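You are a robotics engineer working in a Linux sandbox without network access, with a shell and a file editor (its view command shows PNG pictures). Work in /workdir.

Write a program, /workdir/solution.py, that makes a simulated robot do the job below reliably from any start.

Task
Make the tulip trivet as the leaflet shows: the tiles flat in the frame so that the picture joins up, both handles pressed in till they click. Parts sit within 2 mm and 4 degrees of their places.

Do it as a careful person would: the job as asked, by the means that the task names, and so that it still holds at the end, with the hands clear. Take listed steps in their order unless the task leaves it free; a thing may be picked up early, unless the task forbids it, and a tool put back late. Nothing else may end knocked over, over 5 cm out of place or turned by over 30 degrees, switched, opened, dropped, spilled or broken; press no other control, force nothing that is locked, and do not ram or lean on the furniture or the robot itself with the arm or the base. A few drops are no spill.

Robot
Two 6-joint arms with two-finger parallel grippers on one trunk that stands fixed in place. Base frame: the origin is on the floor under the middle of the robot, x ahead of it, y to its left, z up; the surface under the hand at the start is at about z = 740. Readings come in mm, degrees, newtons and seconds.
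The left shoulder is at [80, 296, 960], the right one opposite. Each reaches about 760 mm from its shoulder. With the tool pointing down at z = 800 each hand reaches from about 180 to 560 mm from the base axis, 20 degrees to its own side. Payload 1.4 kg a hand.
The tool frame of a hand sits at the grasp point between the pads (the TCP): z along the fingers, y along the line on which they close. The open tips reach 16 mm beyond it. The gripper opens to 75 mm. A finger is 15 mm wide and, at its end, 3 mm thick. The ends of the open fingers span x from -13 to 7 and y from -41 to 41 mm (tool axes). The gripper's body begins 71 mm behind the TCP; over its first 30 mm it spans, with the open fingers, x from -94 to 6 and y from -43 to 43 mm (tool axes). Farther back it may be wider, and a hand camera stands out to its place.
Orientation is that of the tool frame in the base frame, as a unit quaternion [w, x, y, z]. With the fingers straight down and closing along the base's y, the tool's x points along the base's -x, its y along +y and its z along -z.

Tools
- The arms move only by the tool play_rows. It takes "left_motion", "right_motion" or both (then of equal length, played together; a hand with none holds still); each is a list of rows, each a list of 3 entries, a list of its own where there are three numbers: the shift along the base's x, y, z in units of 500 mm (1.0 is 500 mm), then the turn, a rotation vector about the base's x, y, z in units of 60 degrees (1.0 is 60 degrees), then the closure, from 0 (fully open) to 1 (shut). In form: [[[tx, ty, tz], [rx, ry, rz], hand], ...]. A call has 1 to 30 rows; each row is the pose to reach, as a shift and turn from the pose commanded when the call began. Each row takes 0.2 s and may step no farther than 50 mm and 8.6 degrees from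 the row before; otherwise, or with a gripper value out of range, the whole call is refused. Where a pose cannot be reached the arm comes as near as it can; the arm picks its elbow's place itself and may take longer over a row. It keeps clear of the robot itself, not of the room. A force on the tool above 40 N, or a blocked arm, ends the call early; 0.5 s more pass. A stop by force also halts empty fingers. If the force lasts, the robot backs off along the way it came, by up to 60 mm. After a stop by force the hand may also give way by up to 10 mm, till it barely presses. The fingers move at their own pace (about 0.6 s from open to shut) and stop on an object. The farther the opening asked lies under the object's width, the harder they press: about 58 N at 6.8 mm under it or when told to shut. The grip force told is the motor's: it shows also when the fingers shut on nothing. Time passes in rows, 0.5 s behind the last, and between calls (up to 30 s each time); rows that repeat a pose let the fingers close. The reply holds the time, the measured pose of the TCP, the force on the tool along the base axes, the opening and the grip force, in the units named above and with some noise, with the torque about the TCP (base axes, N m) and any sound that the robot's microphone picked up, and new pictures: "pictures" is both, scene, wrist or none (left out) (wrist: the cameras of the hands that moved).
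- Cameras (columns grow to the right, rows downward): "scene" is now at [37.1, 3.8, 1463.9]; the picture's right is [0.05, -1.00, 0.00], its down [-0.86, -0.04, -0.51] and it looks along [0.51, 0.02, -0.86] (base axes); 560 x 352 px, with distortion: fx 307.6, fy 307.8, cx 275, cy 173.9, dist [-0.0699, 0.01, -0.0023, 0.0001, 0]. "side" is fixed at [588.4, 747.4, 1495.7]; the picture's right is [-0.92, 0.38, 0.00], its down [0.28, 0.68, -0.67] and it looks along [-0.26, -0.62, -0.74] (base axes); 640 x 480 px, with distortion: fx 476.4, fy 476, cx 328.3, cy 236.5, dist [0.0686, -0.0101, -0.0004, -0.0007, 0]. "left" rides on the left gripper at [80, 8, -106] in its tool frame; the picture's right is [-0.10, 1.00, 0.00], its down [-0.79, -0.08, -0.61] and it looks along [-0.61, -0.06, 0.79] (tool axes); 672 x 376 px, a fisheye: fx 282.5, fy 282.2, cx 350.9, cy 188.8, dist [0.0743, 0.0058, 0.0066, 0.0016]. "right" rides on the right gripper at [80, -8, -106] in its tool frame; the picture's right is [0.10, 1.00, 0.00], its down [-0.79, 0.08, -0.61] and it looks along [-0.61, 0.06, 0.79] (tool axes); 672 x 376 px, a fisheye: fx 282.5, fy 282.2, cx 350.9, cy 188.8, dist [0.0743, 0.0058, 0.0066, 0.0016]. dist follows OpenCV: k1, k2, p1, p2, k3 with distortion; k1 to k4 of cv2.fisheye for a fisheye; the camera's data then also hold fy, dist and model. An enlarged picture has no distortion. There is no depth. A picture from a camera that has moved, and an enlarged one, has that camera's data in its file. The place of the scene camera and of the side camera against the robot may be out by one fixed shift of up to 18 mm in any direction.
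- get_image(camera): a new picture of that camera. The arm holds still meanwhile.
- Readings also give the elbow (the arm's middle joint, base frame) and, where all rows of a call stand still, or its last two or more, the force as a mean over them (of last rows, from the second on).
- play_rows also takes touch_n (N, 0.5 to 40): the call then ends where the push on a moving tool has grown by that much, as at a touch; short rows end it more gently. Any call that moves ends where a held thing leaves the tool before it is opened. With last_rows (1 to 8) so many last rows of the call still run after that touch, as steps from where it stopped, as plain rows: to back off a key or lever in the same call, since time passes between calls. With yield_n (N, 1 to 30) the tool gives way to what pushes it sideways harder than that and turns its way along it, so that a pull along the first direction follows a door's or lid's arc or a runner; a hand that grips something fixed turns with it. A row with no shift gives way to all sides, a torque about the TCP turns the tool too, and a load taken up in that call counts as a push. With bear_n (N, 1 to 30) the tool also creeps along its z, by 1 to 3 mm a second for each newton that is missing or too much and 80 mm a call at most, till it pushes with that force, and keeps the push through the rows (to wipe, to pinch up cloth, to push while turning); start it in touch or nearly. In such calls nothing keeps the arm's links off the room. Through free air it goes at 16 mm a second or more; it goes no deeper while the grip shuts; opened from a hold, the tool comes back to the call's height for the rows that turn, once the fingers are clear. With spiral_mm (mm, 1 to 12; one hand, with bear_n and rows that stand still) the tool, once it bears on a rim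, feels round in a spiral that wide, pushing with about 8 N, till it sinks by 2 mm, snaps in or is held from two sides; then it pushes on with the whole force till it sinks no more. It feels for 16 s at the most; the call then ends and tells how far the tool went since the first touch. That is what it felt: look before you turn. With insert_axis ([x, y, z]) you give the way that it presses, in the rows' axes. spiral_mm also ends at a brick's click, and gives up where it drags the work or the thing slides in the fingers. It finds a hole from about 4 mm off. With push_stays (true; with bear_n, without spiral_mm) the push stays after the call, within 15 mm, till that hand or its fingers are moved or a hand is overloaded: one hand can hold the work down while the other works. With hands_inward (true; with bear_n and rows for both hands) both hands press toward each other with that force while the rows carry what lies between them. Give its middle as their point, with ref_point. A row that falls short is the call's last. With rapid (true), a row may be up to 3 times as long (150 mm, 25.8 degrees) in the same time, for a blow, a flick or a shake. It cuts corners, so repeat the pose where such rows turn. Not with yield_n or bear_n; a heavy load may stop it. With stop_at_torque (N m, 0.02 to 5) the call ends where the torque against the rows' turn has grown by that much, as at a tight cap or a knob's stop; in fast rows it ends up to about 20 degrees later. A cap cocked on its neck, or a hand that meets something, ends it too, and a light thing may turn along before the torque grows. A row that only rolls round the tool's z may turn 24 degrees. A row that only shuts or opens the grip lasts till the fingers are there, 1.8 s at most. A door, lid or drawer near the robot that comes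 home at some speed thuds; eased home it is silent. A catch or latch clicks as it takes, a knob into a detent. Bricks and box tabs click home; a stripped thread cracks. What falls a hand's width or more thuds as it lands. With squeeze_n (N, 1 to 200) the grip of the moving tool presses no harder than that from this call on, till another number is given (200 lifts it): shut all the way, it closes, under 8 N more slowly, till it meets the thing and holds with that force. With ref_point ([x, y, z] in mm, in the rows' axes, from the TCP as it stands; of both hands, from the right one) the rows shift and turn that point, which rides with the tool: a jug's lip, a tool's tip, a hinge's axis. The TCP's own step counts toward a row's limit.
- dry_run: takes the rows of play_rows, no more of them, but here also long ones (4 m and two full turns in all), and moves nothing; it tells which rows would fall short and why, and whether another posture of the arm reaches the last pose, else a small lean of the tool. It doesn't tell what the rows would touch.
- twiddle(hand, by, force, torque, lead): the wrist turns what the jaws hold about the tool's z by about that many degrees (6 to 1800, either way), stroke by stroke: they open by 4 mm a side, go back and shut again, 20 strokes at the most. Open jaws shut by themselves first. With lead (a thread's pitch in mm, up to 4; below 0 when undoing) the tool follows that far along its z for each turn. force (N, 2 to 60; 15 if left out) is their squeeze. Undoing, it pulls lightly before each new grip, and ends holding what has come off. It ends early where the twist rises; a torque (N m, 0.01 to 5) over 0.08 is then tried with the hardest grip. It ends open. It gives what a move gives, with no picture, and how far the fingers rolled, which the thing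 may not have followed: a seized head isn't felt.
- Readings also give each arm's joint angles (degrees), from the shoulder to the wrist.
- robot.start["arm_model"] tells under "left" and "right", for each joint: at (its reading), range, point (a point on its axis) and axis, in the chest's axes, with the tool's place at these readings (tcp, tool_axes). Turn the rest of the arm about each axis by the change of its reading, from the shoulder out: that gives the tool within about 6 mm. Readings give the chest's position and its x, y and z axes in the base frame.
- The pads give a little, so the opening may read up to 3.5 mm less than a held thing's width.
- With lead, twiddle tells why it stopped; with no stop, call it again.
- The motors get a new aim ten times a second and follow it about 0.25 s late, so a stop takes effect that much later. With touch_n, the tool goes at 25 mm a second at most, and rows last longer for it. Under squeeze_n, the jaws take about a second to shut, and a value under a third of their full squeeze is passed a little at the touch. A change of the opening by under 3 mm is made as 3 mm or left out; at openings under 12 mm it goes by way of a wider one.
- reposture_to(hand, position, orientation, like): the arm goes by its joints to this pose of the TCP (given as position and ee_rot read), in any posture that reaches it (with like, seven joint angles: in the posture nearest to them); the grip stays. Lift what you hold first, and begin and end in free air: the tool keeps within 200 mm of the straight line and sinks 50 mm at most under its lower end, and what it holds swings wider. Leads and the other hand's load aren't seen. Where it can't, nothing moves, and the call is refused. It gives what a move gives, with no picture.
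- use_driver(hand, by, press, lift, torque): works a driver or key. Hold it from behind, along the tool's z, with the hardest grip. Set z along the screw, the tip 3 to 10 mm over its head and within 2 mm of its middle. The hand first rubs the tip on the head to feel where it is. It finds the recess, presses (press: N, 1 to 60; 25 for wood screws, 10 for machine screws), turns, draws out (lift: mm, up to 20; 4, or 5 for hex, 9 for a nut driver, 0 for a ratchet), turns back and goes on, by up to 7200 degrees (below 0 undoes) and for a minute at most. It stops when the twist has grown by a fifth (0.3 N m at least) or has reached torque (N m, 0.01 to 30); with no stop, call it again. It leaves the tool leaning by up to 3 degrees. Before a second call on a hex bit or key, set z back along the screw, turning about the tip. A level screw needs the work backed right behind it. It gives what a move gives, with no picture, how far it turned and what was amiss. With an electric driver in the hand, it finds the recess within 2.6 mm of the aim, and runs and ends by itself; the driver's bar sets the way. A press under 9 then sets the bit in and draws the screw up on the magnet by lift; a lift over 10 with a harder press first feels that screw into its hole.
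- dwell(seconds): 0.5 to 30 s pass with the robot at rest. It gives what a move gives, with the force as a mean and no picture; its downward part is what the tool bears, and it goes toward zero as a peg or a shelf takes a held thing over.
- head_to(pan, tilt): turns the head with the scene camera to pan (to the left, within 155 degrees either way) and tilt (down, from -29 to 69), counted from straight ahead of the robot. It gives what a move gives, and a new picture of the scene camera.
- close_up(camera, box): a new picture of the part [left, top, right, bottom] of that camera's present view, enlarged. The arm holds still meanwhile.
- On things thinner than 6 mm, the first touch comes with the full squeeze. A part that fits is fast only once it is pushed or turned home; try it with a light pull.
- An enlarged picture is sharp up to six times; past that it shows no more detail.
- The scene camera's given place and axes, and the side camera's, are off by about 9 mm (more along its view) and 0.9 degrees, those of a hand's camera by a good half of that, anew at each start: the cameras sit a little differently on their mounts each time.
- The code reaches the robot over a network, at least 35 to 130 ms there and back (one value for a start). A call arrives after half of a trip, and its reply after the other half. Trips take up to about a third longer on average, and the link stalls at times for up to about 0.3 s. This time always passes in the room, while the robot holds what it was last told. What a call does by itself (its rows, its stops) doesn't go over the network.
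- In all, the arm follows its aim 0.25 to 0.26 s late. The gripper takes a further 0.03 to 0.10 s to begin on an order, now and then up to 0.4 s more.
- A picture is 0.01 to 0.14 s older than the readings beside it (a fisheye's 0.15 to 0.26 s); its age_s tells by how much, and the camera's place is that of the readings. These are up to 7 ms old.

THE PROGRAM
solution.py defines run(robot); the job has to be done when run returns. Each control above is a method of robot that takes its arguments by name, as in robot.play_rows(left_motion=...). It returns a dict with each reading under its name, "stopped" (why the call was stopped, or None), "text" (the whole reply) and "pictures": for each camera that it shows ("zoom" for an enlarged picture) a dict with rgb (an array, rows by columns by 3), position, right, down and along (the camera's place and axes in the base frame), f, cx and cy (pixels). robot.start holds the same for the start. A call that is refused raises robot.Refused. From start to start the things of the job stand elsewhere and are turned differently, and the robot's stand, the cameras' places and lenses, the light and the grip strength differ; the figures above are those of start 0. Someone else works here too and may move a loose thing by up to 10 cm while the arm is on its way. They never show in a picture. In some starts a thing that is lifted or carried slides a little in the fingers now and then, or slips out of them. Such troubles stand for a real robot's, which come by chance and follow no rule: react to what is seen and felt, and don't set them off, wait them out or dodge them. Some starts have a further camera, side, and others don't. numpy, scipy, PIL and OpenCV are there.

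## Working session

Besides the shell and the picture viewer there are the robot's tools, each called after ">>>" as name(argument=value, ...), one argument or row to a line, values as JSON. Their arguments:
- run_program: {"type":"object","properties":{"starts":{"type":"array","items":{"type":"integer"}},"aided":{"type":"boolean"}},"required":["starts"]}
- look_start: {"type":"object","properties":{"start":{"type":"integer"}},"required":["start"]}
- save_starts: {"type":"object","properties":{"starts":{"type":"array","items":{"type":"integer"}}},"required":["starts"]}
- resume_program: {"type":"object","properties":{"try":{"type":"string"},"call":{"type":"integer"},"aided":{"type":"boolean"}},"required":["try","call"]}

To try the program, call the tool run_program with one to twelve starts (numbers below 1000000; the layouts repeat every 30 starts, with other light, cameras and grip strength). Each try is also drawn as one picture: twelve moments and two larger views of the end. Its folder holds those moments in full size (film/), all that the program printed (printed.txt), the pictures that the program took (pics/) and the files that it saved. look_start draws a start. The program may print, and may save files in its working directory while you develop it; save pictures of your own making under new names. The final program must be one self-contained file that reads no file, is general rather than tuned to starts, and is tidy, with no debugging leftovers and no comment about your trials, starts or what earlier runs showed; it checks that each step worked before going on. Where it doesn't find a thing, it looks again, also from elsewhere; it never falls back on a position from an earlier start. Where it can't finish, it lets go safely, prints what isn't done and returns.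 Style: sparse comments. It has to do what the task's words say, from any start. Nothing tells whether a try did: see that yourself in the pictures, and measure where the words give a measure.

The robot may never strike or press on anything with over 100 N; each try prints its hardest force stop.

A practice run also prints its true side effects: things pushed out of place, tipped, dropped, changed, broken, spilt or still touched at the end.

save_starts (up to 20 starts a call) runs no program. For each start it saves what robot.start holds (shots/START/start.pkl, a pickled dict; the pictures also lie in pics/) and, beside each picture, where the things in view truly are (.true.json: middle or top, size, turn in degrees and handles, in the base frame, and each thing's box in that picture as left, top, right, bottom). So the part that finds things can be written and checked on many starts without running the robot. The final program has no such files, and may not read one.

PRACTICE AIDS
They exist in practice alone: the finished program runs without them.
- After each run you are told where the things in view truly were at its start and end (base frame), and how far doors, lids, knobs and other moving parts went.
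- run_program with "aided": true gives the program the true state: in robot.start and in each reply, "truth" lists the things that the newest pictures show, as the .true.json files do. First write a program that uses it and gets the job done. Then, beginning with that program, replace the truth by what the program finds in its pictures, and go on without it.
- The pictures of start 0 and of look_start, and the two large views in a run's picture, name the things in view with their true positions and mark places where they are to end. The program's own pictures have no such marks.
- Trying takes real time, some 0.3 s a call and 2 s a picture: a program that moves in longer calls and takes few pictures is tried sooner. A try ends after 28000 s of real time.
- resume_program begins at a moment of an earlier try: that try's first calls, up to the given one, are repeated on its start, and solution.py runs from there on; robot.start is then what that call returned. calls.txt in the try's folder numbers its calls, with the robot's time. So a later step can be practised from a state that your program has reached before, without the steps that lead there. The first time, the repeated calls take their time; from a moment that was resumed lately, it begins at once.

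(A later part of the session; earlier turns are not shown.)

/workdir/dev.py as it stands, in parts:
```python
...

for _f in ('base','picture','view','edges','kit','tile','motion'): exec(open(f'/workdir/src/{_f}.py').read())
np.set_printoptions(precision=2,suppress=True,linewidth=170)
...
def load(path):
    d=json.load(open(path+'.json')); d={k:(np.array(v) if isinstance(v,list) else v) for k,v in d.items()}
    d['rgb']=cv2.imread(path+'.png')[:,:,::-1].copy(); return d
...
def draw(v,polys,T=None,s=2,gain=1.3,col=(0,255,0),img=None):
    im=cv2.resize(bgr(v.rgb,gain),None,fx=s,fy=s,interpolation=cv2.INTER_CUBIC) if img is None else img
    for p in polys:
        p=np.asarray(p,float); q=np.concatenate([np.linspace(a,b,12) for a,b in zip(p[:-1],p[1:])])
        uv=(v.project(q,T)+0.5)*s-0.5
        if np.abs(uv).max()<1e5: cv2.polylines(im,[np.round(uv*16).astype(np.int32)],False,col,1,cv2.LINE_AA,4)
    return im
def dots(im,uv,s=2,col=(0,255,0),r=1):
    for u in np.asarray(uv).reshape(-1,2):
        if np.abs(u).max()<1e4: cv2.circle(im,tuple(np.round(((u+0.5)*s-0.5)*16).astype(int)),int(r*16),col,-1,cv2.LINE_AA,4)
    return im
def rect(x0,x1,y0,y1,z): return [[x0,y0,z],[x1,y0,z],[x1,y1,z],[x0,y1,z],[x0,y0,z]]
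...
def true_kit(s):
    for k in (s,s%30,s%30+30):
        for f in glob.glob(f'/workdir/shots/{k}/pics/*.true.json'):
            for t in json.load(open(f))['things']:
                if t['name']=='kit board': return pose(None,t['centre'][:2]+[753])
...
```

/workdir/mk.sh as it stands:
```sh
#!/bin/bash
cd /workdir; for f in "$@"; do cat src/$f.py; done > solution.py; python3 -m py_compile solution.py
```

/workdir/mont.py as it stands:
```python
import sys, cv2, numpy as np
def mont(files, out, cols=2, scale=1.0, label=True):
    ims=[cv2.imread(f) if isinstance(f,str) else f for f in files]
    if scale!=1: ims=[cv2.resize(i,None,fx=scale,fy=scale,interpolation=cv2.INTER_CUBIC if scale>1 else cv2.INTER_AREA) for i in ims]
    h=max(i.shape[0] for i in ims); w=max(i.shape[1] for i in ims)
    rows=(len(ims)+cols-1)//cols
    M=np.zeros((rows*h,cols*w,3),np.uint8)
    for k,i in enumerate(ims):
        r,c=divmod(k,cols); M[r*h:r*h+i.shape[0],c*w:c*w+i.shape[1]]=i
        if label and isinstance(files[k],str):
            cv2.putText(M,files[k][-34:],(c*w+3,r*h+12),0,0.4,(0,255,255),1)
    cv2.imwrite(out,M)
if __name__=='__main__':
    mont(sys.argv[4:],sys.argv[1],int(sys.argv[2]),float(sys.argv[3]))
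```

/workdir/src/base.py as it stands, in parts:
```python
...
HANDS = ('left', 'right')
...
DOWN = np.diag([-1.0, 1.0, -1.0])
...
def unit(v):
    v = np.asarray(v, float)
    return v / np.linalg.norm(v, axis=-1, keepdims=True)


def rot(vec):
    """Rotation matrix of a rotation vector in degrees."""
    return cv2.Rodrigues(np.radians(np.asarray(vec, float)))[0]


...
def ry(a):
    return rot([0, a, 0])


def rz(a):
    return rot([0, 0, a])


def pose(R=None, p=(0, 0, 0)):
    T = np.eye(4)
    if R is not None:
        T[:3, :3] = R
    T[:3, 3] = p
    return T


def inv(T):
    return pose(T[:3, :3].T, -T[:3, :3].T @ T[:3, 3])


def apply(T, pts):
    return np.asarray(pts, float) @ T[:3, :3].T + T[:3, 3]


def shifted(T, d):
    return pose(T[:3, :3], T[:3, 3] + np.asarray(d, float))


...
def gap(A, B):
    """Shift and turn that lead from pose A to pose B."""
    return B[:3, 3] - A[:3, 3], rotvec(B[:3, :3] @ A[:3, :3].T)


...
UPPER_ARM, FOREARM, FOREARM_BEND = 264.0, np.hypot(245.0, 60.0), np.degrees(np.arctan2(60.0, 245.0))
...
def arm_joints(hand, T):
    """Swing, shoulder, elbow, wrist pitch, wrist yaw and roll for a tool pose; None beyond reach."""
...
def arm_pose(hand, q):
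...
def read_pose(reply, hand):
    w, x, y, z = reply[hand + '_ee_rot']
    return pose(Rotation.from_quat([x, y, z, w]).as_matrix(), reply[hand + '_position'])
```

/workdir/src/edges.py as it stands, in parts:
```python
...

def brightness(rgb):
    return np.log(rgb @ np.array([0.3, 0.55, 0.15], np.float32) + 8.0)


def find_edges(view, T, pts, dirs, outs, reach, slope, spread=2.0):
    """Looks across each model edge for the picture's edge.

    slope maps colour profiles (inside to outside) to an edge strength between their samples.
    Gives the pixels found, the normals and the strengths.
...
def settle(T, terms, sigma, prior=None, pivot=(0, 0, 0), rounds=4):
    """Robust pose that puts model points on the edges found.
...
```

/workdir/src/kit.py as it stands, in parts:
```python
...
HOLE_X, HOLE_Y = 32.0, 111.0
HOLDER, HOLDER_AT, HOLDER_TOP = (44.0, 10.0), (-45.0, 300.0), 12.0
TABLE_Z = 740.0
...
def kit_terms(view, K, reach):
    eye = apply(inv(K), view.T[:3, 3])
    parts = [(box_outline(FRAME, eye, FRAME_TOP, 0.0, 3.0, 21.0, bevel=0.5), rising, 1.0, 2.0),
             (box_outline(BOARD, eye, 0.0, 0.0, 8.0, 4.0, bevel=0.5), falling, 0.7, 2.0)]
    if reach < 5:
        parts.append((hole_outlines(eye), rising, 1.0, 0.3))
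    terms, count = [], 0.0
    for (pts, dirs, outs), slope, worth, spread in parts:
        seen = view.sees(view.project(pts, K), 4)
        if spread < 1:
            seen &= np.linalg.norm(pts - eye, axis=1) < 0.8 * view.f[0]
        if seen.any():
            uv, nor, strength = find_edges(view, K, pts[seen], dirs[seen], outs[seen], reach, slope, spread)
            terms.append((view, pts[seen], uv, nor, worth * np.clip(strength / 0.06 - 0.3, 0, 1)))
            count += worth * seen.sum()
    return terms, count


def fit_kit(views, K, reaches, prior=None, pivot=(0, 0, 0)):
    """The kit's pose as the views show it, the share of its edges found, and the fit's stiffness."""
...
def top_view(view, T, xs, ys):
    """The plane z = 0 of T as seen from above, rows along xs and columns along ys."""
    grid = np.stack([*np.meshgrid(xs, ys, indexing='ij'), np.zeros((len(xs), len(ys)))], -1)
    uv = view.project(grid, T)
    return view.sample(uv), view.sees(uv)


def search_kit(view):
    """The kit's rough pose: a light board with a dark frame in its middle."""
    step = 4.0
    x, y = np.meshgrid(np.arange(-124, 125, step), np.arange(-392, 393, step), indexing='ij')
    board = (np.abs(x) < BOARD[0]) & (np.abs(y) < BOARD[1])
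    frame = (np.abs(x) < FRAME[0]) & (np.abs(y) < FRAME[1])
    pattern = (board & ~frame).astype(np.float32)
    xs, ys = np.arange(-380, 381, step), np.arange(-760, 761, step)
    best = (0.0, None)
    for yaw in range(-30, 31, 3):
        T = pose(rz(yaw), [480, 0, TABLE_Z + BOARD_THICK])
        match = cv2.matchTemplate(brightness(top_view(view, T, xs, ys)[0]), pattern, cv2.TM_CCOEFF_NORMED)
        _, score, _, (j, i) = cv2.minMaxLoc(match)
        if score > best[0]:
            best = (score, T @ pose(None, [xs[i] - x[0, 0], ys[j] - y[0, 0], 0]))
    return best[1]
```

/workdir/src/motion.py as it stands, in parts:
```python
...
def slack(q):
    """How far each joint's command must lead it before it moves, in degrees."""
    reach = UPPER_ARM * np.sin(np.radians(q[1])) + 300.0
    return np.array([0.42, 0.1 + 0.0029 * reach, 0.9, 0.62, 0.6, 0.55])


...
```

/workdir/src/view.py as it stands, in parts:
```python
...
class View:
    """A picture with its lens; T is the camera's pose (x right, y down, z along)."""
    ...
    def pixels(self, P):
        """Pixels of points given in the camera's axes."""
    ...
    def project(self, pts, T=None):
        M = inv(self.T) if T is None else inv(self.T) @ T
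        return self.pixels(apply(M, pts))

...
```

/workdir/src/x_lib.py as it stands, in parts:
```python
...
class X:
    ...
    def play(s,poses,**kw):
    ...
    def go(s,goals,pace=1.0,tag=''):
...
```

View /workdir/v/a.png

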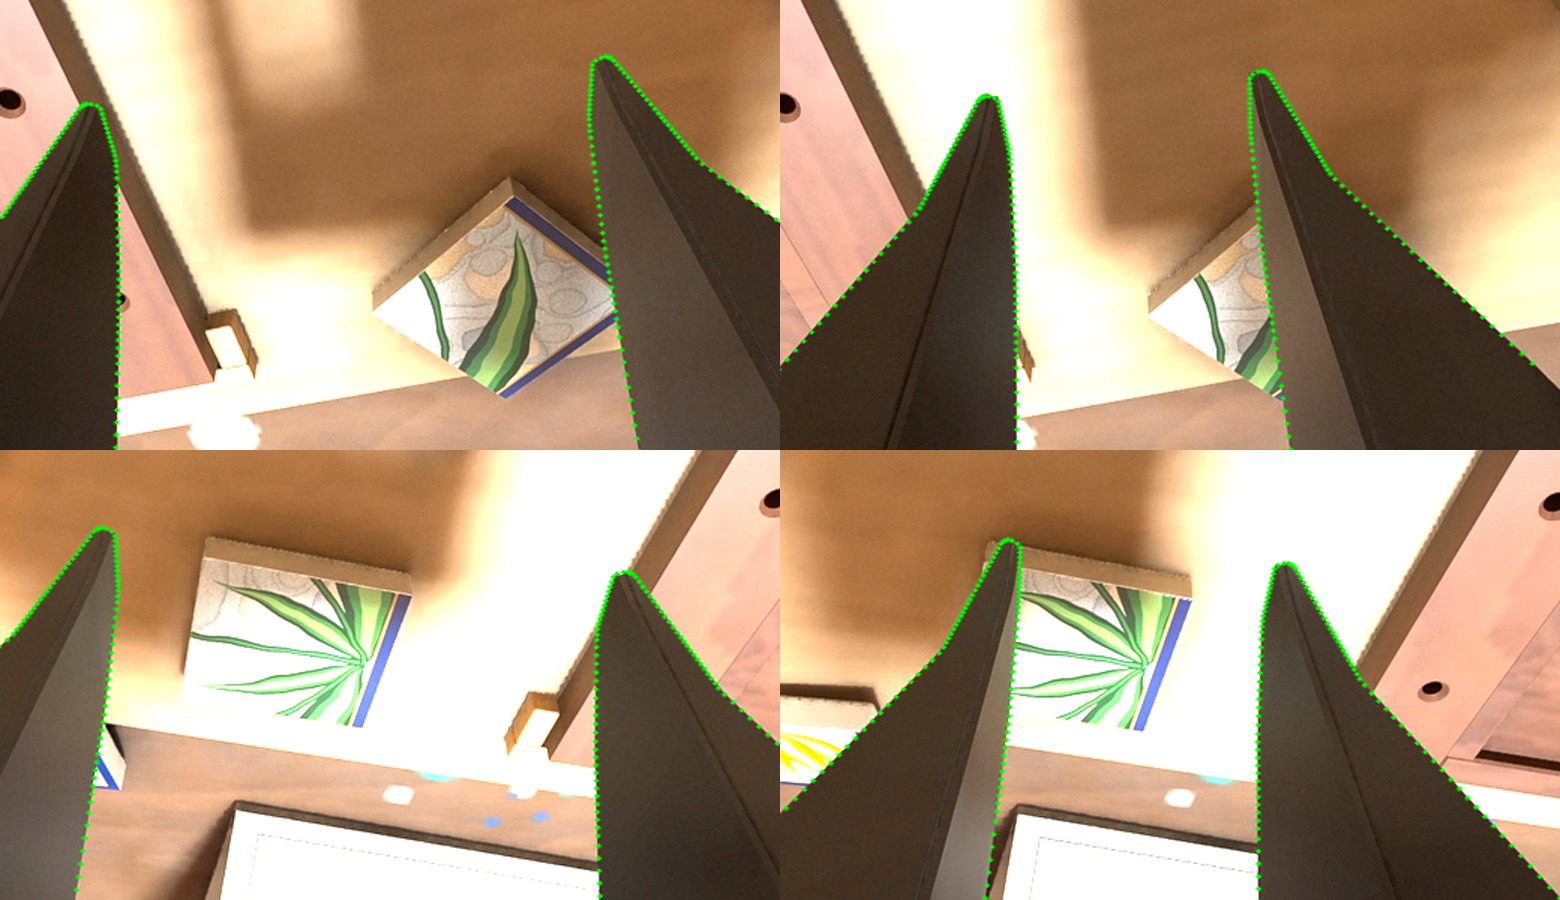

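```bash
cd /workdir && cat > src/gripper.py <<'EOF'


# ---------------------------------------------------------------- the gripper in its own camera
# One finger's outline in tool axes, y counted from its pad: up the outer edge, over the tip, down the back.

FINGER = np.array([[6.5, 21.95, -44.8], [6.7, 15.05, -29.0], [6.7, 7.7, -11.4], [6.75, 5.6, 0.15], [6.85, 2.85, 14.85],
                   [6.8, 1.95, 15.85], [5.9, 0.27, 15.95], [-3.4, 0.08, 15.3], [-5.5, 0.08, 13.7], [-16.2, 0.04, 1.35],
                   [-25.6, 0.6, -9.2], [-40.1, 1.6, -25.75]])
FINGER_ROOT = np.array([[7.0, 30.0, -60.0], [7.0, 0.0, -60.0], [-75.0, 0.0, -60.0], [-75.0, 30.0, -60.0]])


def finger_points(points, opening, side):
    return (points + [0, opening / 2, 0]) * [1, side, 1]


def finger_outline(opening):
    pts, dirs, outs = [], [], []
    for k, (a, b) in enumerate(zip(FINGER, FINGER[1:])):
        n = int(np.clip(np.linalg.norm(b - a) / 0.8, 3, 12))
        out = [0, 1, 0] if k < 4 else [0.5, 0.3, 1] if k < 6 else [0, -1, 0]
        for side in (1, -1):
            pts.append(finger_points(a + (np.arange(n)[:, None] + 0.5) / n * (b - a), opening, side))
            dirs.append(np.tile(unit(b - a) * [1, side, 1], (n, 1)))
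            outs.append(np.tile(np.multiply(out, [1, side, 1]), (n, 1)))
    return np.concatenate(pts), np.concatenate(dirs), np.concatenate(outs)


def fit_fingers(shots, nominal):
    """The camera's true mount from (view, opening) pairs, and the share of the outline found."""
    for view, _ in shots:
        view.T = nominal
    scale = shots[0][0].f[0] / 282
    best = (nominal, 0.0)
    for start in ((0, 0, 0), (0, 4, 0), (0, -4, 0), (4, 0, 3), (-4, 0, -3)):
        T = pose(None, start)
        for reach in (12, 8, 5, 3, 2, 1.5):
            terms = []
            for view, opening in shots:
                pts, dirs, outs = finger_outline(opening)
                uv, nor, strength = find_edges(view, T, pts, dirs, outs, reach * scale, rising, 1.0)
                terms.append((view, pts, uv, nor, np.clip(strength * scale / 0.1 - 0.3, 0, 1)))
            T, misfit, _ = settle(T, terms, max(0.4, reach * scale / 4), (np.eye(4), 3.5, 0.4))
        share = np.mean(np.concatenate([t[4] for t in terms]) * (np.abs(misfit) < 0.5 * scale))
        if share > best[1]:
            best = (inv(T) @ nominal, share)
        if share > 0.7:
            break
    return best


def hide(view, corners, margin=3):
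    """Masks out the convex body with these corners."""
    a, b = np.triu_indices(len(corners), 1)
    s = np.linspace(0, 1, 5)[:, None, None]
    P = apply(inv(view.T), (corners[a] * s + corners[b] * (1 - s)).reshape(-1, 3))
    P = P[P[:, 2] > 0.15 * np.linalg.norm(P, axis=1)]
    if len(P) > 2:
        mask = np.ones((view.h, view.w), np.uint8) if view.mask is None else view.mask.astype(np.uint8)
        hull = cv2.convexHull(np.round(view.pixels(P)).astype(np.int32))
        cv2.fillConvexPoly(mask, hull, 0)
        cv2.polylines(mask, [hull], True, 0, 2 * margin + 1)
        view.mask = mask > 0


def box_corners(low, high):
    return np.array(np.meshgrid(*zip(low, high))).reshape(3, -1).T.astype(float)


def hide_gripper(view, tool, opening):
    if view.fisheye:
        v, u = np.mgrid[:view.h, :view.w]
        view.mask = np.hypot(u - view.c[0], v - view.c[1]) < 1.2 * view.f[0]
    for side in (1, -1):
        for part in (FINGER[2:11], np.concatenate([FINGER[:3], FINGER[10:], FINGER_ROOT])):
            hide(view, apply(tool, finger_points(part, opening, side)))
    hide(view, apply(tool, box_corners((-40, -60, -85), (8, 60, -58))))
EOF
sed -i "s/'tile','motion')/'tile','motion','gripper')/" dev.py
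cat > t_f2.py <<'EOF'
exec(open('dev.py').read())
R={h:[] for h in HANDS}; ims=[]; t0=time.time()
for s in [*range(20),*range(30,50)]:
    st=pickle.load(open(f'shots/{s}/start.pkl','rb'))
    for h in HANDS:
        v=View(st['pictures'][h]); N=inv(read_pose(st,h))@v.given
        M,q=fit_fingers([(v,st[h+'_finger_gap'])],N)
        R[h].append([*np.concatenate(gap(N,M)),q,*N[:3,3],*M[:3,3]])
        if s<2:
            v.T=M; hide_gripper(v,np.eye(4),75); im=draw(v,[],s=1,gain=1.5); im[~v.mask,0]=120; ims.append(dots(im,v.project(finger_outline(75)[0]),1))
print(time.time()-t0)
for h in HANDS:
    r=np.array(R[h]); g=r[:,6]>0.5; print(h,g.sum(),np.sort(r[:,6])[:12]); print(r[g].mean(0)); print(r[g].std(0)); print(np.abs(r[g]).max(0))
print(np.array(R['left'])[[1,3,4]],np.array(R['right'])[[1,3,4]])
for s in (1,3,4):
    L=pickle.load(open(f'runs/010_start{s}/log.pkl','rb'))
    for h in HANDS:
        Z=[l for l in L if l['tag']=='fingerzoom' and l['cam']==h]; N=inv(read_pose(Z[0]['state'],h))@View(Z[0]['pic']).given
        for sel in (Z[:1],Z[1:2],Z[:2],[l for l in L if l['tag']=='pose' and l['cam']==h][:3]):
            M,q=fit_fingers([(View(l['pic']),l['state'][h+'_finger_gap']) for l in sel],N); print(s,h,np.concatenate(gap(N,M)),'%.2f'%q,apply(inv(M),[0,0,14]))
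mont(ims,'v/a.png',2)
EOF
python3 t_f2.py
```

```text
4.658720254898071
left 37 [0.41 0.45 0.49 0.52 0.54 0.54 0.55 0.59 0.6  0.68 0.69 0.69]
[   0.22   -1.08    2.71   -0.19    0.37   -0.1     0.78   79.58    7.79 -107.01   79.8     6.71 -104.3 ]
[3.9  3.18 4.28 0.28 0.22 0.22 0.12 0.36 0.38 0.19 3.85 3.17 4.28]
[  9.59  10.04  10.99   0.8    0.74   0.73   0.95  80.18   8.48 107.34  89.47  13.1  112.71]
right 39 [0.48 0.54 0.58 0.68 0.69 0.7  0.72 0.73 0.73 0.73 0.73 0.75]
[   0.66   -0.22    0.17    0.03    0.31    0.13    0.8    79.42   -7.87 -105.71   80.08   -8.09 -105.53]
[4.49 3.04 4.91 0.28 0.28 0.28 0.09 0.42 0.3  0.42 4.5  3.   4.74]
[  9.97   6.03  13.26   0.82   1.02   0.61   0.91  80.16   8.46 106.35  89.21  13.54 118.85]
[[  -0.54   -1.13    0.11   -0.27    0.66   -0.1     0.91   79.99    7.93 -106.79   79.45    6.8  -106.68]
 [   0.09   -4.62    0.93   -0.23    0.73   -0.22    0.82   80.06    8.12 -107.16   80.15    3.49 -106.23]
 [   4.1    -0.97   -1.81   -0.1     0.57   -0.14    0.84   78.91    8.48 -107.11   83.01    7.51 -108.91]] [[   0.63   -3.17    2.1     0.04    0.63   -0.13    0.79   79.4    -8.12 -105.73   80.02  -11.29 -103.63]
 [   6.56   -3.26   -4.17    0.37    0.21   -0.14    0.9    79.36   -8.05 -105.37   85.92  -11.31 -109.54]
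 [   2.94   -3.63   -4.26   -0.29   -0.15    0.53    0.84   79.55   -7.71 -105.86   82.49  -11.34 -110.13]]
1 left [ 0.7   0.07  0.1  -0.12  0.06  0.35] 0.86 [  0.36 -10.07 145.37]
1 left [ 1.16 -0.22 -0.   -0.19 -0.03  0.26] 0.92 [  0.41 -10.   145.7 ]
1 left [ 1.06 -0.14  0.38 -0.19 -0.1   0.31] 0.88 [  0.37 -10.02 145.33]
1 left [ 0.11 -0.66  0.79 -0.25  0.38  0.08] 0.82 [  0.44  -9.32 144.48]
1 right [ 1.13 -4.04  1.52 -0.24  0.44 -0.35] 0.91 [  3.19  -6.99 143.37]
1 right [ 1.61 -3.72  1.54 -0.18  0.33 -0.23] 0.94 [  3.13  -6.9  143.6 ]
1 right [ 1.54 -3.81  1.82 -0.18  0.26 -0.29] 0.93 [  3.15  -6.94 143.34]
1 right [ 0.75 -3.61  2.15 -0.27  0.7  -0.16] 0.74 [  2.97  -6.33 142.63]
3 left [ 1.1  -3.45  0.09  0.1   0.15  0.05] 0.90 [  3.98  -9.23 145.39]
3 left [ 1.12 -3.92  0.54  0.01  0.12 -0.12] 0.97 [  4.02  -9.04 145.03]
3 left [ 1.26 -3.74  0.36  0.03  0.07 -0.04] 0.93 [  4.01  -9.17 145.25]
3 left [ 0.77 -2.98  0.72  0.24  0.34  0.16] 0.75 [  3.98  -8.63 144.74]
3 right [ 6.49 -4.04 -4.58  0.28  0.11 -0.45] 0.91 [  3.84  -6.91 151.55]
3 right [ 6.69 -3.52 -4.06  0.38 -0.02 -0.31] 0.94 [  3.75  -6.79 151.2 ]
3 right [ 6.75 -3.42 -4.34  0.42  0.   -0.27] 0.93 [  3.78  -6.87 151.46]
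3 right [ 6.02 -3.81 -3.98  0.25  0.36 -0.38] 0.91 [  3.65  -6.29 150.81]
4 left [ 4.54 -0.3  -2.32 -0.03  0.28  0.03] 0.90 [  0.62  -8.45 148.95]
4 left [ 4.75 -0.79 -1.92 -0.07  0.19 -0.16] 0.89 [  0.73  -8.29 148.72]
4 left [ 4.76 -0.74 -2.08 -0.12  0.18 -0.1 ] 0.89 [  0.67  -8.39 148.85]
4 left [ 4.26  0.82 -1.14  0.24  0.29  0.35] 0.74 [  0.54  -7.9  147.91]
4 right [ 2.8  -3.96 -5.45 -0.15 -0.16  0.39] 0.93 [  3.7  -11.07 149.96]
4 right [ 3.14 -3.84 -5.14 -0.12 -0.31  0.4 ] 0.95 [  3.66 -11.01 149.89]
4 right [ 3.07 -3.67 -5.24 -0.09 -0.28  0.47] 0.94 [  3.67 -11.05 149.92]
4 right [ 2.38 -5.25 -4.73 -0.59 -0.05  0.03] 0.80 [  3.54 -10.71 149.27]
```

View /workdir/v/a.png

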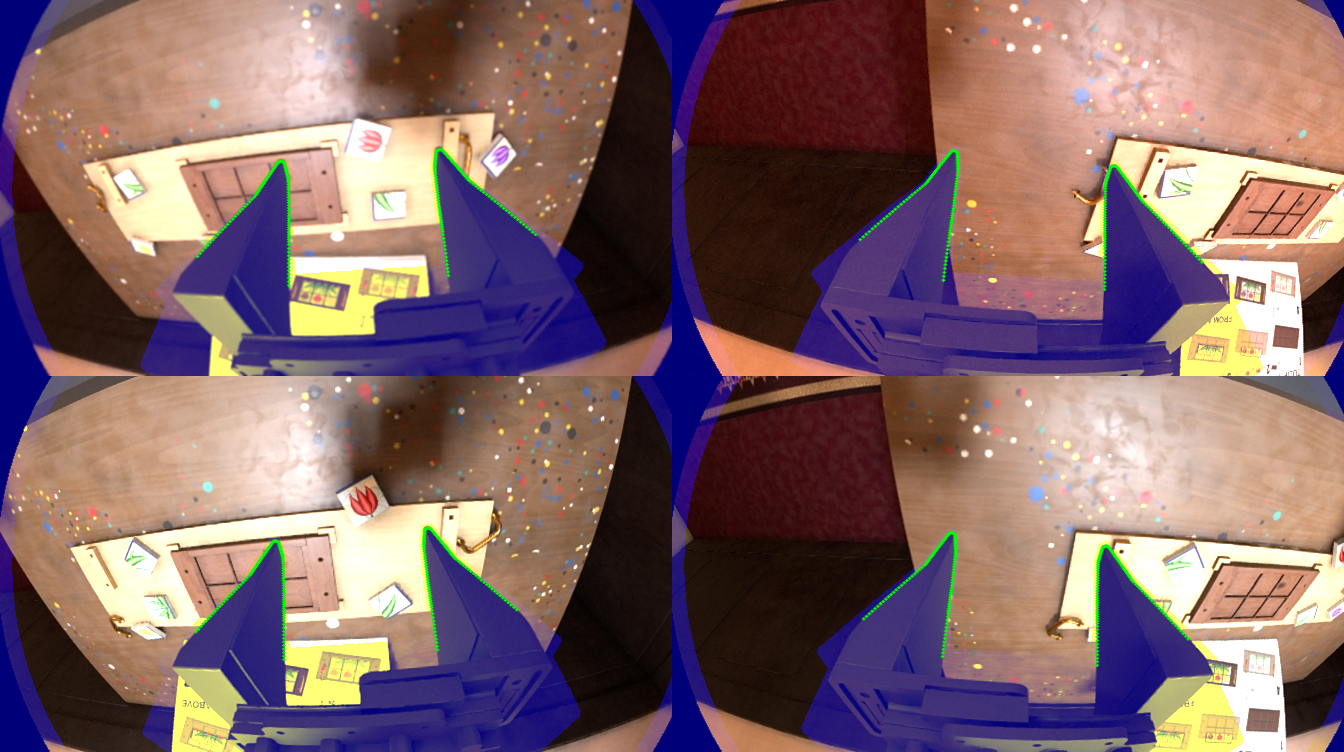

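```bash
cd /workdir && cat > t_f3.py <<'EOF'
exec(open('dev.py').read())
LL={s:pickle.load(open(f'runs/010_start{s}/log.pkl','rb')) for s in (1,3,4)}
for p in (0,0.5,1,1.6,2.2):
    def rising(rgb):
        Y=rgb@np.array([0.3,0.55,0.15],np.float32)+8
        if p==0 or rgb.shape[1]>30: return np.diff(np.log(Y),axis=1)
        Y=Y**p; return np.diff(Y,axis=1)/Y.mean(1,keepdims=True)/p
    E=[]
    for s,L in LL.items():
        for h in HANDS:
            r=[]
            for tag in ('fingerzoom','fingers'):
                Z=[l for l in L if l['tag']==tag and l['cam']==h][:2]; N=inv(read_pose(Z[0]['state'],h))@View(Z[0]['pic']).given
                M,q=fit_fingers([(View(l['pic']),l['state'][h+'_finger_gap']) for l in Z],N); r.append([*apply(inv(M),[0,0,14]),q])
            E.append([*(np.array(r[1])-r[0])[:3],r[0][3],r[1][3]])
    print(p,np.mean(E,0),np.std(E,0))
EOF
python3 t_f3.py
```

```text
0 [-0.12  0.56 -0.96  0.92  0.78] [0.04 0.13 0.19 0.02 0.04]
0.5 [-0.12  0.32 -0.63  0.92  0.84] [0.04 0.05 0.05 0.02 0.04]
1 [-0.11  0.14 -0.43  0.91  0.86] [0.04 0.04 0.06 0.02 0.04]
1.6 [-0.1  -0.06 -0.19  0.9   0.83] [0.04 0.05 0.1  0.02 0.04]
2.2 [-0.09 -0.34  0.14  0.89  0.78] [0.03 0.05 0.09 0.02 0.03]
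```

```bash
cd /workdir && python3 - <<'EOF'
s=open('src/edges.py').read()
s=s.replace('''def brightness(rgb):
    return np.log(rgb @ np.array([0.3, 0.55, 0.15], np.float32) + 8.0)
''','''def brightness(rgb):
    return rgb @ np.array([0.3, 0.55, 0.15], np.float32) + 8.0


def paleness(rgb):
    """High on the board's yellow wood and low on the frame's red wood, in light and in shade."""
    return np.log(rgb + 8.0) @ np.array([-1.0, 2.0, -1.0], np.float32)
''')
s=s.replace('''def rising(rgb):
    return np.diff(brightness(rgb), axis=1)


def falling(rgb):
    return -rising(rgb)
''','''def rising(rgb):
    light = brightness(rgb)
    if rgb.shape[1] > 22:
        return np.diff(np.log(light), axis=1)
    return np.diff(light, axis=1) / light.mean(1, keepdims=True)


def falling(rgb):
    return -rising(rgb)


def onto_board(rgb):
    tint = 3.0 * np.diff(cv2.GaussianBlur(paleness(rgb), (7, 1), 1.0), axis=1)
    return tint if rgb.shape[1] > 22 else rising(rgb) + 0.4 * tint


def off_board(rgb):
    return -onto_board(rgb) + 0.5 * falling(rgb)
''')
open('src/edges.py','w').write(s)
s=open('src/kit.py').read()
s=s.replace("bevel=0.5), rising, 1.0","bevel=0.5), onto_board, 1.0").replace("bevel=0.5), falling, 0.7","bevel=0.5), off_board, 0.7")
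s=s.replace("cv2.matchTemplate(brightness(top_view(view, T, xs, ys)[0])","cv2.matchTemplate(np.log(brightness(top_view(view, T, xs, ys)[0]))")
s=s.replace("HOLDER, HOLDER_AT, HOLDER_TOP = (44.0, 10.0), (-45.0, 300.0), 12.0","HOLDER, HOLDERS_AT, HOLDER_TOP = (45.0, 11.0), ((-50.0, 300.0), (-50.0, -305.0)), 12.0")
open('src/kit.py','w').write(s)
s=open('src/gripper.py').read()
s=s.replace("for start in ((0, 0, 0), (0, 4, 0), (0, -4, 0), (4, 0, 3), (-4, 0, -3)):","for start in ((0, 0, 0), (0, 6, 0), (0, -6, 0), (6, 0, 5), (-6, 0, -5)):").replace("(np.eye(4), 3.5, 0.4)","(np.eye(4), 4.5, 0.4)")
open('src/gripper.py','w').write(s)
EOF
cat > t_wr.py <<'EOF'
exec(open('dev.py').read())
def locate(v,K0,tcp):
    piv=apply(inv(K0),tcp)
    K,q,H=fit_kit([v],K0,(30,20,12,8,4,2,2),prior=(K0,10.,5.),pivot=piv)
    return q,K,H
out=[];ims=[];t0=time.time()
for s in (1,3,4):
    L=pickle.load(open(f'runs/010_start{s}/log.pkl','rb')); K0=true_kit(s); M={}
    for h in HANDS:
        Z=[l for l in L if l['tag']=='fingerzoom' and l['cam']==h][:2]; N=inv(read_pose(Z[0]['state'],h))@View(Z[0]['pic']).given
        M[h],q=fit_fingers([(View(l['pic']),l['state'][h+'_finger_gap']) for l in Z],N)
    for l in L:
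        if l['tag'] not in('pose','small'): continue
        h=l['cam']; R=read_pose(l['state'],h); v=View(l['pic'],R@M[h]); hide_gripper(v,R,75)
        q,K,H=locate(v,K0,R[:3,3])
        Tt=K0@inv(K)@R; qt=arm_joints(h,Tt); qr=arm_joints(h,R)
        d,w=gap(R,Tt)
        if s==1 or q<0.6: print(s,h[0],l['tag'].ljust(5),'%.2f'%q,qr.round(0),'d',d.round(1),'w',w.round(1),'dq',None if qt is None else (qt-qr).round(1))
        out.append(dict(s=s,h=h,q=q,T=Tt,R=R,M=M[h],H=H,heading=l['heading'][h],tag=l['tag'],raw=l['state'][h+'_joint angles'],v=v,K=K))
        if s==1 and len(ims)<6 and l['tag']=='pose': ims.append(draw(v,[rect(-69,69,-127,127,14),rect(-100,100,-370,370,0)],K,s=1))
print(time.time()-t0)
for o in out: del o['v']
pickle.dump(out,open('wr.pkl','wb')); mont(ims,'v/a.png',2)
EOF
python3 t_wr.py
```

```text
1 l pose  0.90 [-26.  29.  96.  29. -16. -20.] d [  0.7  14.1 -11.4] w [2.1 6.5 1.4] dq [ 2.   4.9 -6.5  8.4 -1.  -0.2]
1 l small 0.93 [-25.  29.  95.  30. -16. -21.] d [ -0.2  10.9 -10.9] w [2.  6.4 1.2] dq [ 1.6  5.  -6.6  8.3 -0.9 -0. ]
1 l pose  0.75 [-44.  61.  41.  79.   6.  -5.] d [  6.  -18.8  -3.1] w [3.7 4.9 2. ] dq None
1 l pose  0.90 [-23.  20. 104.  27.  -8.  26.] d [  2.3  10.2 -12.7] w [1.5 6.8 0.9] dq [ 1.9  5.6 -6.7  8.  -1.4 -0.5]
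1 l pose  0.88 [-51.  33.  89.  36.  10. -74.] d [ 10.   22.6 -16.4] w [4.4 5.2 1.4] dq [ 3.2  4.2 -5.   7.3 -1.5 -1.3]
1 l small 0.89 [-50.  33.  89.  36.   9. -75.] d [  6.7  18.6 -16.8] w [4.3 5.2 1.1] dq [ 2.5  4.4 -5.2  7.3 -1.4 -1. ]
1 l pose  0.96 [-33.  40.  77.  64. -11.  88.] d [ 5.2 13.8 -4.5] w [3.  5.4 1.6] dq [ 2.1  5.2 -7.3  8.4 -0.3 -0.5]
1 l pose  0.89 [-35.  38.  77.  39.  -7.  36.] d [  3.3  14.8 -13.7] w [2.8 6.1 1. ] dq [ 2.   5.4 -7.4  8.6 -1.3 -0.6]
1 l pose  0.93 [-49.  41.  73.  54.  20. -51.] d [  9.9  18.9 -10.3] w [4.3 5.3 1.9] dq [ 2.8  6.  -8.4  9.  -1.1 -0.8]
1 l small 0.93 [-49.  41.  73.  54.  20. -51.] d [11.3 19.5 -7.9] w [4.2 5.4 2. ] dq [ 3.1  5.9 -9.   9.5 -1.3 -1. ]
1 l pose  0.97 [-30.  33.  89.  42.   4. -66.] d [  0.   12.3 -11.5] w [2.1 6.  1.3] dq [ 1.8  5.  -6.6  7.8 -1.3 -0.3]
1 l pose  0.94 [-41.  27.  93.  60.  15. -67.] d [ 5.1 16.7 -5.1] w [3.3 5.2 2.2] dq [ 2.8  4.8 -5.6  6.8 -0.7 -0.7]
1 l pose  0.86 [-14.  49.  62.  71. -10.  80.] d [ 0.8  7.  -3.7] w [0.6 6.  1.7] dq [  1.2   6.8 -10.8   9.8  -0.9   0.4]
1 l small 0.86 [-15.  49.  62.  70. -10.  80.] d [ 1.1 10.  -2.9] w [0.7 6.2 2. ] dq [  1.6   6.7 -10.7  10.1  -0.8   0.4]
1 l pose  0.91 [-19.  35.  87.  37. -18.  81.] d [  4.1   9.1 -13. ] w [1.1 7.  1. ] dq [ 1.5  6.  -8.3  9.3 -1.3 -0.1]
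1 l pose  0.65 [-32.  41.  86.  29. -17.  77.] d [  8.4   4.1 -12.7] w [2.7 6.9 1.3] dq [  1.2   6.9 -10.9  11.1  -1.2   0.6]
1 r pose  0.93 [28. 37. 81. 46. 16. 53.] d [-2.3 -0.7  3.4] w [ 0.1 -1.  -3. ] dq [ 0.4 -1.9  2.6 -2.5 -1.4 -3.2]
1 r small 0.93 [28. 38. 78. 47. 16. 54.] d [-2.7 -0.1  3.4] w [ 0.2 -1.1 -3.3] dq [ 0.5 -2.1  3.  -2.9 -1.5 -3.6]
1 r pose  0.72 [ 44.  36.  95.  25. -25.  40.] d [-2.8 -2.5  1.7] w [ 2.9 -1.3 -2.1] dq [-0.2 -2.   3.1 -3.   0.2 -2.4]
1 r pose  0.94 [  5.  33.  92.  53.  10. -47.] d [ 2.4 -2.7  1.7] w [-0.3 -1.2 -2.8] dq [-0.4 -1.4  1.7 -1.8 -0.5 -2.4]
1 r pose  0.89 [22. 39. 81. 63. 19. -3.] d [-0.1  1.1  0.8] w [-0.8 -1.2 -2.6] dq [ 0.3 -1.6  2.1 -2.2 -1.1 -3.1]
1 r small 0.90 [22. 39. 81. 63. 18. -3.] d [-0.3 -0.1  1.9] w [-0.8 -1.4 -3. ] dq [ 0.1 -2.2  2.7 -2.6 -1.1 -3.3]
1 r pose  0.95 [ 22.   3. 138.   8.  16.  86.] d [-6.7  0.2  4.9] w [ 0.8 -0.8 -2.6] dq [ 1.2 -2.7  2.2 -1.5 -1.6 -3.5]
1 r pose  0.95 [ 36.  41.  66.  66.   3. -17.] d [-2.2  3.3 -1.1] w [ 0.1 -1.5 -3.2] dq [ 0.6 -1.8  3.1 -2.8 -1.2 -3.7]
1 r pose  0.94 [ 24.  26. 102.  40.  -5.  -3.] d [-1.4  4.3  2.2] w [ 0.7 -2.2 -2.8] dq [ 0.7 -1.8  2.2 -2.3 -1.1 -3.5]
1 r small 0.95 [ 25.  26. 103.  39.  -5.  -4.] d [0.5 2.9 2.2] w [ 0.8 -1.9 -3.2] dq [ 0.4 -1.3  1.5 -1.9 -0.9 -3.5]
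1 r pose  0.94 [44. 36. 79. 62. 12. 54.] d [-2.9  1.4  1.7] w [-0.3 -1.5 -3. ] dq [ 0.8 -1.4  1.9 -2.1 -1.5 -3.8]
1 r pose  0.81 [ 38.  27.  99.  30. -22.  40.] d [-5.1  5.1  3.6] w [ 1.8 -1.8 -2.6] dq [ 1.1 -1.1  1.1 -1.1 -1.3 -3.7]
1 r pose  0.95 [ 24.   6. 121.  33. -17. -56.] d [-0.3  3.3  4.2] w [ 1.5 -2.4 -2.7] dq [ 0.7 -2.   1.8 -1.6 -0.8 -3.5]
1 r small 0.94 [ 23.   6. 120.  34. -16. -55.] d [-0.1  3.3  4.6] w [ 1.5 -2.6 -2.8] dq [ 0.7 -2.1  1.9 -1.8 -0.9 -3.6]
1 r pose  0.94 [43. 27. 99. 45.  5. 64.] d [-4.8  1.9  3.6] w [ 0.3 -1.6 -2.9] dq [ 1.1 -1.6  1.7 -1.8 -1.5 -3.8]
1 r pose  0.85 [32. 44. 71. 44.  3.  4.] d [-3.7  4.4  1.6] w [ 0.7 -1.3 -2.8] dq [ 0.9 -1.9  3.1 -2.9 -1.5 -3.3]
3 r pose  0.38 [22. 40. 79. 41.  8.  4.] d [  4.1 -10.6   3.5] w [-1.8  4.7  2.4] dq [ -1.4   5.2 -10.4  10.8   1.1   3.7]
6.76887845993042
```

```bash
cd /workdir && cat > t_em.py <<'EOF'
exec(open('dev.py').read())
O=pickle.load(open('wr.pkl','rb'))
def feats(h,q):
    T=arm_pose(h,q); a,b=np.radians([q[1],q[1]+q[2]-FOREARM_BEND]); lean=np.radians(180-q[1]-q[2]-q[3])
    return np.array([np.sin(a)-.55,np.sin(b)-.9,np.sin(lean)-.3,np.sin(np.radians(q[4]))])
def model(o,x,use):
    h=o['h']; q=arm_joints(h,o['R']); f=feats(h,q)
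    dq=x[:6].copy()
    if 'b' in use: dq-=x[6:12]*o['heading']
    if 'f' in use: dq+=np.array([0,x[12]*f[0],x[13]*f[1],x[14]*f[2],x[15]*f[3],0])
    if 'g' in use: dq+=x[22:28]*(q-[0,35,85,45,0,0])/50
    T=arm_pose(h,q+dq)
    if 'p' in use: T=shifted(T,x[16:19])
    if 't' in use: T=T@pose(rot(x[19:22]))
    if 'u' in use: T=T@pose(None,x[28:31])
    return T
for use in ('','b','bp','bf','bpt','bptu','bpg','bpf','bpftug'):
  print('==',use); tot=[]
  for s in (1,3,4):
    for h in HANDS:
        D=[o for o in O if o['s']==s and o['h']==h and o['q']>0.7]
        for o in D:
            C=np.linalg.inv(o['H'])*4+np.diag([.3**2]*3+[.08**2]*3); o['W']=np.linalg.cholesky(np.linalg.inv(C)).T
        def res(x): return np.concatenate([o['W']@np.concatenate(gap(model(o,x,use),o['T'])) for o in D]+[x/np.array([5]*6+[.5]*6+[2]*4+[5]*3+[1]*3+[1]*6+[3]*3)])
        x=least_squares(res,np.zeros(31),loss='soft_l1').x
        e=np.array([np.concatenate(gap(model(o,x,use),o['T'])) for o in D]); tot.append(e)
        if use in('b','bpftug'): print(s,h[0],'o',x[:6].round(1),'b',x[6:12],*(['\n    f',x[12:16],'p',x[16:19].round(1),'t',x[19:22],'g',x[22:28],'u',x[28:].round(1)] if use!='b' else []))
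  e=np.concatenate(tot); print(np.median(np.abs(e),0)*1.48)
EOF
python3 t_em.py
```

```text
== 
[1.54 2.2  1.51 0.27 0.39 0.27]
== b
1 l o [ 2.2  5.2 -7.1  8.2 -1.1 -0.4] b [ 0.38  0.09  0.28  0.05 -0.13  0.03]
1 r o [ 0.5 -1.5  1.8 -2.  -1.  -3.5] b [0.21 0.06 0.1  0.12 0.2  0.13]
3 l o [-0.1  0.7 -0.6  0.6  1.  -2. ] b [0.18 0.06 0.12 0.19 0.06 0.  ]
3 r o [ 0.8  3.2 -4.1  4.7 -2.4  3.7] b [0.05 0.43 0.2  0.12 0.17 0.09]
4 l o [-0.3  0.2 -0.1  0.   1.1 -2. ] b [0.23 0.12 0.07 0.08 0.05 0.1 ]
4 r o [ 0.9 -0.1  0.2 -0.4 -2.5 -2.6] b [ 0.16  0.09 -0.01  0.03  0.09  0.11]
[1.16 1.67 1.19 0.29 0.37 0.15]
== bp
[0.81 0.86 0.93 0.21 0.33 0.14]
== bf
[1.06 1.45 0.87 0.27 0.37 0.16]
== bpt
[0.8  0.8  0.87 0.2  0.34 0.14]
== bptu
[0.81 0.6  0.88 0.19 0.32 0.15]
== bpg
[0.74 0.81 0.77 0.18 0.33 0.13]
== bpf
[0.78 0.8  0.85 0.17 0.32 0.15]
== bpftug
1 l o [ 0.8  0.7  1.1  4.7 -0.9  0.7] b [ 0.23  0.09 -0.06 -0.    0.03 -0.  ] 
    f [ 0.23 -0.04  1.54 -0.67] p [22.8 -2.2  4.3] t [ 0.16  0.07 -0.03] g [-0.17 -1.01 -0.68  0.23 -0.11 -0.  ] u [-0.7  0.1  1.2]
1 r o [-0.  -0.5  0.5 -1.5 -0.8 -2.9] b [0.19 0.08 0.06 0.14 0.09 0.07] 
    f [-0.87 -0.52  3.1  -0.54] p [-6.1  0.4  1.3] t [0.12 0.05 0.06] g [ 0.17  1.72  0.53  1.74 -0.16  0.09] u [-0.3  0.5  0.9]
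3 l o [ 0.2 -0.6  0.1  0.9  1.1 -2. ] b [0.21 0.09 0.1  0.07 0.   0.  ] 
    f [ 1.45  1.44  1.22 -0.43] p [ 0.8 -3.5 -3.3] t [0.12 0.03 0.09] g [ 0.09 -0.28  0.02 -0.38 -0.08 -0.04] u [-0.6 -0.1  1.4]
3 r o [ 0.5 -0.7  0.1  5.1 -2.2  3.9] b [0.15 0.15 0.05 0.08 0.03 0.11] 
    f [ 0.77  0.65  2.36 -0.74] p [20.   4.3 -6.2] t [-0.01 -0.08 -0.14] g [-0.01  0.46  0.51  1.07 -0.21  0.04] u [-0.   0.2  1. ]
4 l o [-0.4 -0.4  1.3 -0.5  1.  -1.9] b [0.23 0.12 0.04 0.07 0.06 0.09] 
    f [ 1.35 -0.39  1.14 -0.06] p [ 4.1 -1.5  2.1] t [ 0.   -0.    0.07] g [-0.15 -0.3   0.13  0.55 -0.   -0.03] u [-0.7  0.1 -0.5]
4 r o [ 0.6  0.1 -1.3  1.  -2.5 -2.4] b [0.18 0.09 0.02 0.01 0.1  0.08] 
    f [1.19 0.23 0.5  0.05] p [-3.1 -0.5 -4.4] t [0.02 0.03 0.06] g [ 0.07  0.38  0.5  -0.15 -0.11  0.18] u [-1.   0.3  0.3]
[0.65 0.71 0.64 0.14 0.27 0.14]
```

```bash
cd /workdir && cat > src/e6.py <<'EOF'
def run(robot):
    x=X(robot); rng=np.random.default_rng(1); out=[]
    Mi=np.diag([1,-1,1,1.])
    for P in (pose(ry(-22)@DOWN,[520,130,830]),pose(rz(40)@DOWN,[330,150,830])):
        G={'left':P,'right':Mi@P@Mi}; x.go(G)
        sg=np.array([1,1,1,-1,1,1.])
        for name,amp,prof in (('a',1.0,[1/3]*3),('b',1.0,[1/8]*8),('c',1.0,[.25,.3,.2,.12,.08,.05]),('d',2.0,[.2,.27,.22,.15,.08,.05,.03]),('e',2.0,[1/16]*16),('f',1.5,[.25,.25,.2,.1,.06,.04,.03,.025,.02,.015,.01]),('g',0.6,[1/6]*6)):
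            for rep in range(6):
                d=rng.uniform(-1.5,1.5,3); poses={}; Q={}
                for h in HANDS:
                    q=arm_joints(h,shifted(G[h],d)); Q[h]=q; b=slack(q)*sg; q0=q-amp*sg; c=arm_joints(h,x.arms[h].command)
                    way=[c+(q0-b-c)*t for t in (.4,.75,1,1)]+[q0,q0+b*.8]+[q0+b+amp*sg*t for t in np.cumsum(prof)]
                    poses[h]=[arm_pose(h,w) for w in way]
                x.play(poses)
                for h in HANDS: out.append(dict(h=h,P=int(P[0,3]),name=name,dq=x.arms[h].q-Q[h],d=gap(arm_pose(h,Q[h]),x.arms[h].read)[0]))
    pickle.dump(out,open('out.pkl','wb'))
EOF
./mk.sh base view edges kit motion x_lib e6
cat > t_rep.py <<'EOF'
exec(open('dev.py').read())
O=[dict(o,s=f) for f in glob.glob(f'runs/{sys.argv[1]}_*/out.pkl') for o in pickle.load(open(f,'rb'))]
for name in sorted({o['name'] for o in O}):
    S=[];Mn=[]
    for k in sorted({(o['s'],o['h'],o['P']) for o in O}):
        g=np.array([[*o['dq'],*o['d']] for o in O if (o['s'],o['h'],o['P'])==k and o['name']==name])[1:]
        S.append(g.var(0,ddof=1)); Mn.append(g.mean(0))
    print(name,'sd',np.sqrt(np.mean(S,0)),'mean',np.mean(Mn,0)[:6],'spread',np.std(Mn,0)[:6])
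EOF
```

```text
(no output)
```

>>> run_program(
  starts=[1,3],
  aided=true,
)

```text
start 1: the program ran to its end; ended at 296 s after 86 calls; force stops 0; side effects: none; picture: runs/011_start1/film.png
truly, at the start (base frame, mm): yellow tulip tile middle [590.0, -303.0, 754.0], turned -80.0 degrees; red tulip tile middle [365.0, 158.0, 754.0], turned 113.0 degrees; purple tulip tile middle [526.0, 313.0, 758.0], turned 54.0 degrees; two-leaf tile middle [416.0, -215.0, 758.0], turned -49.0 degrees; stem tile middle [523.0, -230.0, 758.0], turned 180.0 degrees; one-leaf tile middle [542.0, 194.0, 758.0], turned 125.0 degrees; brass handle middle [431.0, 333.0, 759.0], turned 43.0 degrees; brass handle middle [576.0, -380.0, 754.0], turned -7.0 degrees; trivet frame middle [478.0, -20.0, 760.0], turned -90.0 degrees; kit board middle [478.0, -20.0, 752.0], turned -90.0 degrees
truly, at the end (base frame, mm): yellow tulip tile middle [590.0, -303.0, 754.0], turned -80.0 degrees; red tulip tile middle [365.0, 158.0, 754.0], turned 113.0 degrees; purple tulip tile middle [526.0, 313.0, 758.0], turned 54.0 degrees; two-leaf tile middle [416.0, -215.0, 758.0], turned -49.0 degrees; stem tile middle [523.0, -230.0, 758.0], turned 180.0 degrees; one-leaf tile middle [542.0, 194.0, 758.0], turned 125.0 degrees; brass handle middle [431.0, 333.0, 759.0], turned 43.0 degrees; brass handle middle [576.0, -380.0, 754.0], turned -7.0 degrees; trivet frame middle [478.0, -20.0, 760.0], turned -90.0 degrees; kit board middle [478.0, -20.0, 752.0], turned -90.0 degrees; leaflet middle [730.0, -26.0, 873.0], turned -93.0 degrees

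start 3: the program ran to its end; ended at 298 s after 86 calls; force stops 0; side effects: none; picture: runs/011_start3/film.png
truly, at the start (base frame, mm): yellow tulip tile middle [572.0, -411.0, 758.0], turned 16.0 degrees; red tulip tile middle [365.0, 114.0, 754.0], turned -102.0 degrees; purple tulip tile middle [585.0, 194.0, 756.0], turned -124.0 degrees; two-leaf tile middle [553.0, -503.0, 755.0], turned -128.0 degrees; stem tile middle [585.0, -297.0, 756.0], turned 101.0 degrees; one-leaf tile middle [523.0, 85.0, 758.0], turned 0.0 degrees; brass handle middle [419.0, 258.0, 753.0], turned 88.0 degrees; brass handle middle [440.0, -470.0, 758.0], turned -175.0 degrees; trivet frame middle [478.0, -120.0, 760.0], turned -90.0 degrees; kit board middle [478.0, -120.0, 752.0], turned -90.0 degrees
truly, at the end (base frame, mm): yellow tulip tile middle [572.0, -411.0, 758.0], turned 16.0 degrees; red tulip tile middle [365.0, 114.0, 754.0], turned -102.0 degrees; purple tulip tile middle [585.0, 194.0, 756.0], turned -124.0 degrees; two-leaf tile middle [553.0, -503.0, 755.0], turned -128.0 degrees; stem tile middle [585.0, -297.0, 756.0], turned 101.0 degrees; one-leaf tile middle [523.0, 85.0, 758.0], turned 0.0 degrees; brass handle middle [419.0, 258.0, 753.0], turned 88.0 degrees; brass handle middle [440.0, -470.0, 758.0], turned -175.0 degrees; trivet frame middle [478.0, -120.0, 760.0], turned -90.0 degrees; kit board middle [478.0, -120.0, 752.0], turned -90.0 degrees; leaflet middle [751.0, -85.0, 873.0], turned -95.0 degrees
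```

```bash
cd /workdir && python3 t_rep.py 011
```

```text
a sd [0.08 0.13 0.22 0.19 0.09 0.1  0.54 0.31 0.7 ] mean [ 0.04  0.22  0.23  0.08 -0.09 -0.2 ] spread [0.06 0.14 0.17 0.27 0.11 0.09]
b sd [0.07 0.16 0.2  0.18 0.1  0.1  0.48 0.46 0.65] mean [ 0.01  0.23  0.28 -0.05 -0.03 -0.11] spread [0.09 0.12 0.09 0.18 0.12 0.07]
c sd [0.08 0.12 0.13 0.12 0.11 0.14 0.56 0.35 0.72] mean [ 0.06  0.18  0.33 -0.08 -0.07 -0.15] spread [0.06 0.13 0.18 0.27 0.1  0.06]
d sd [0.07 0.11 0.16 0.18 0.09 0.12 0.52 0.32 0.65] mean [ 0.06  0.17  0.33 -0.08 -0.11 -0.15] spread [0.06 0.13 0.16 0.24 0.11 0.05]
e sd [0.1  0.17 0.16 0.16 0.1  0.12 0.53 0.54 1.03] mean [ 0.05  0.26  0.28 -0.04 -0.08 -0.14] spread [0.08 0.08 0.16 0.23 0.14 0.06]
f sd [0.07 0.11 0.18 0.15 0.12 0.13 0.54 0.44 0.76] mean [ 0.09  0.23  0.41 -0.2  -0.09 -0.13] spread [0.06 0.12 0.15 0.27 0.12 0.09]
g sd [0.08 0.13 0.22 0.19 0.09 0.11 0.45 0.36 0.53] mean [ 0.08  0.19  0.34 -0.11 -0.08 -0.13] spread [0.07 0.11 0.11 0.2  0.1  0.11]
```

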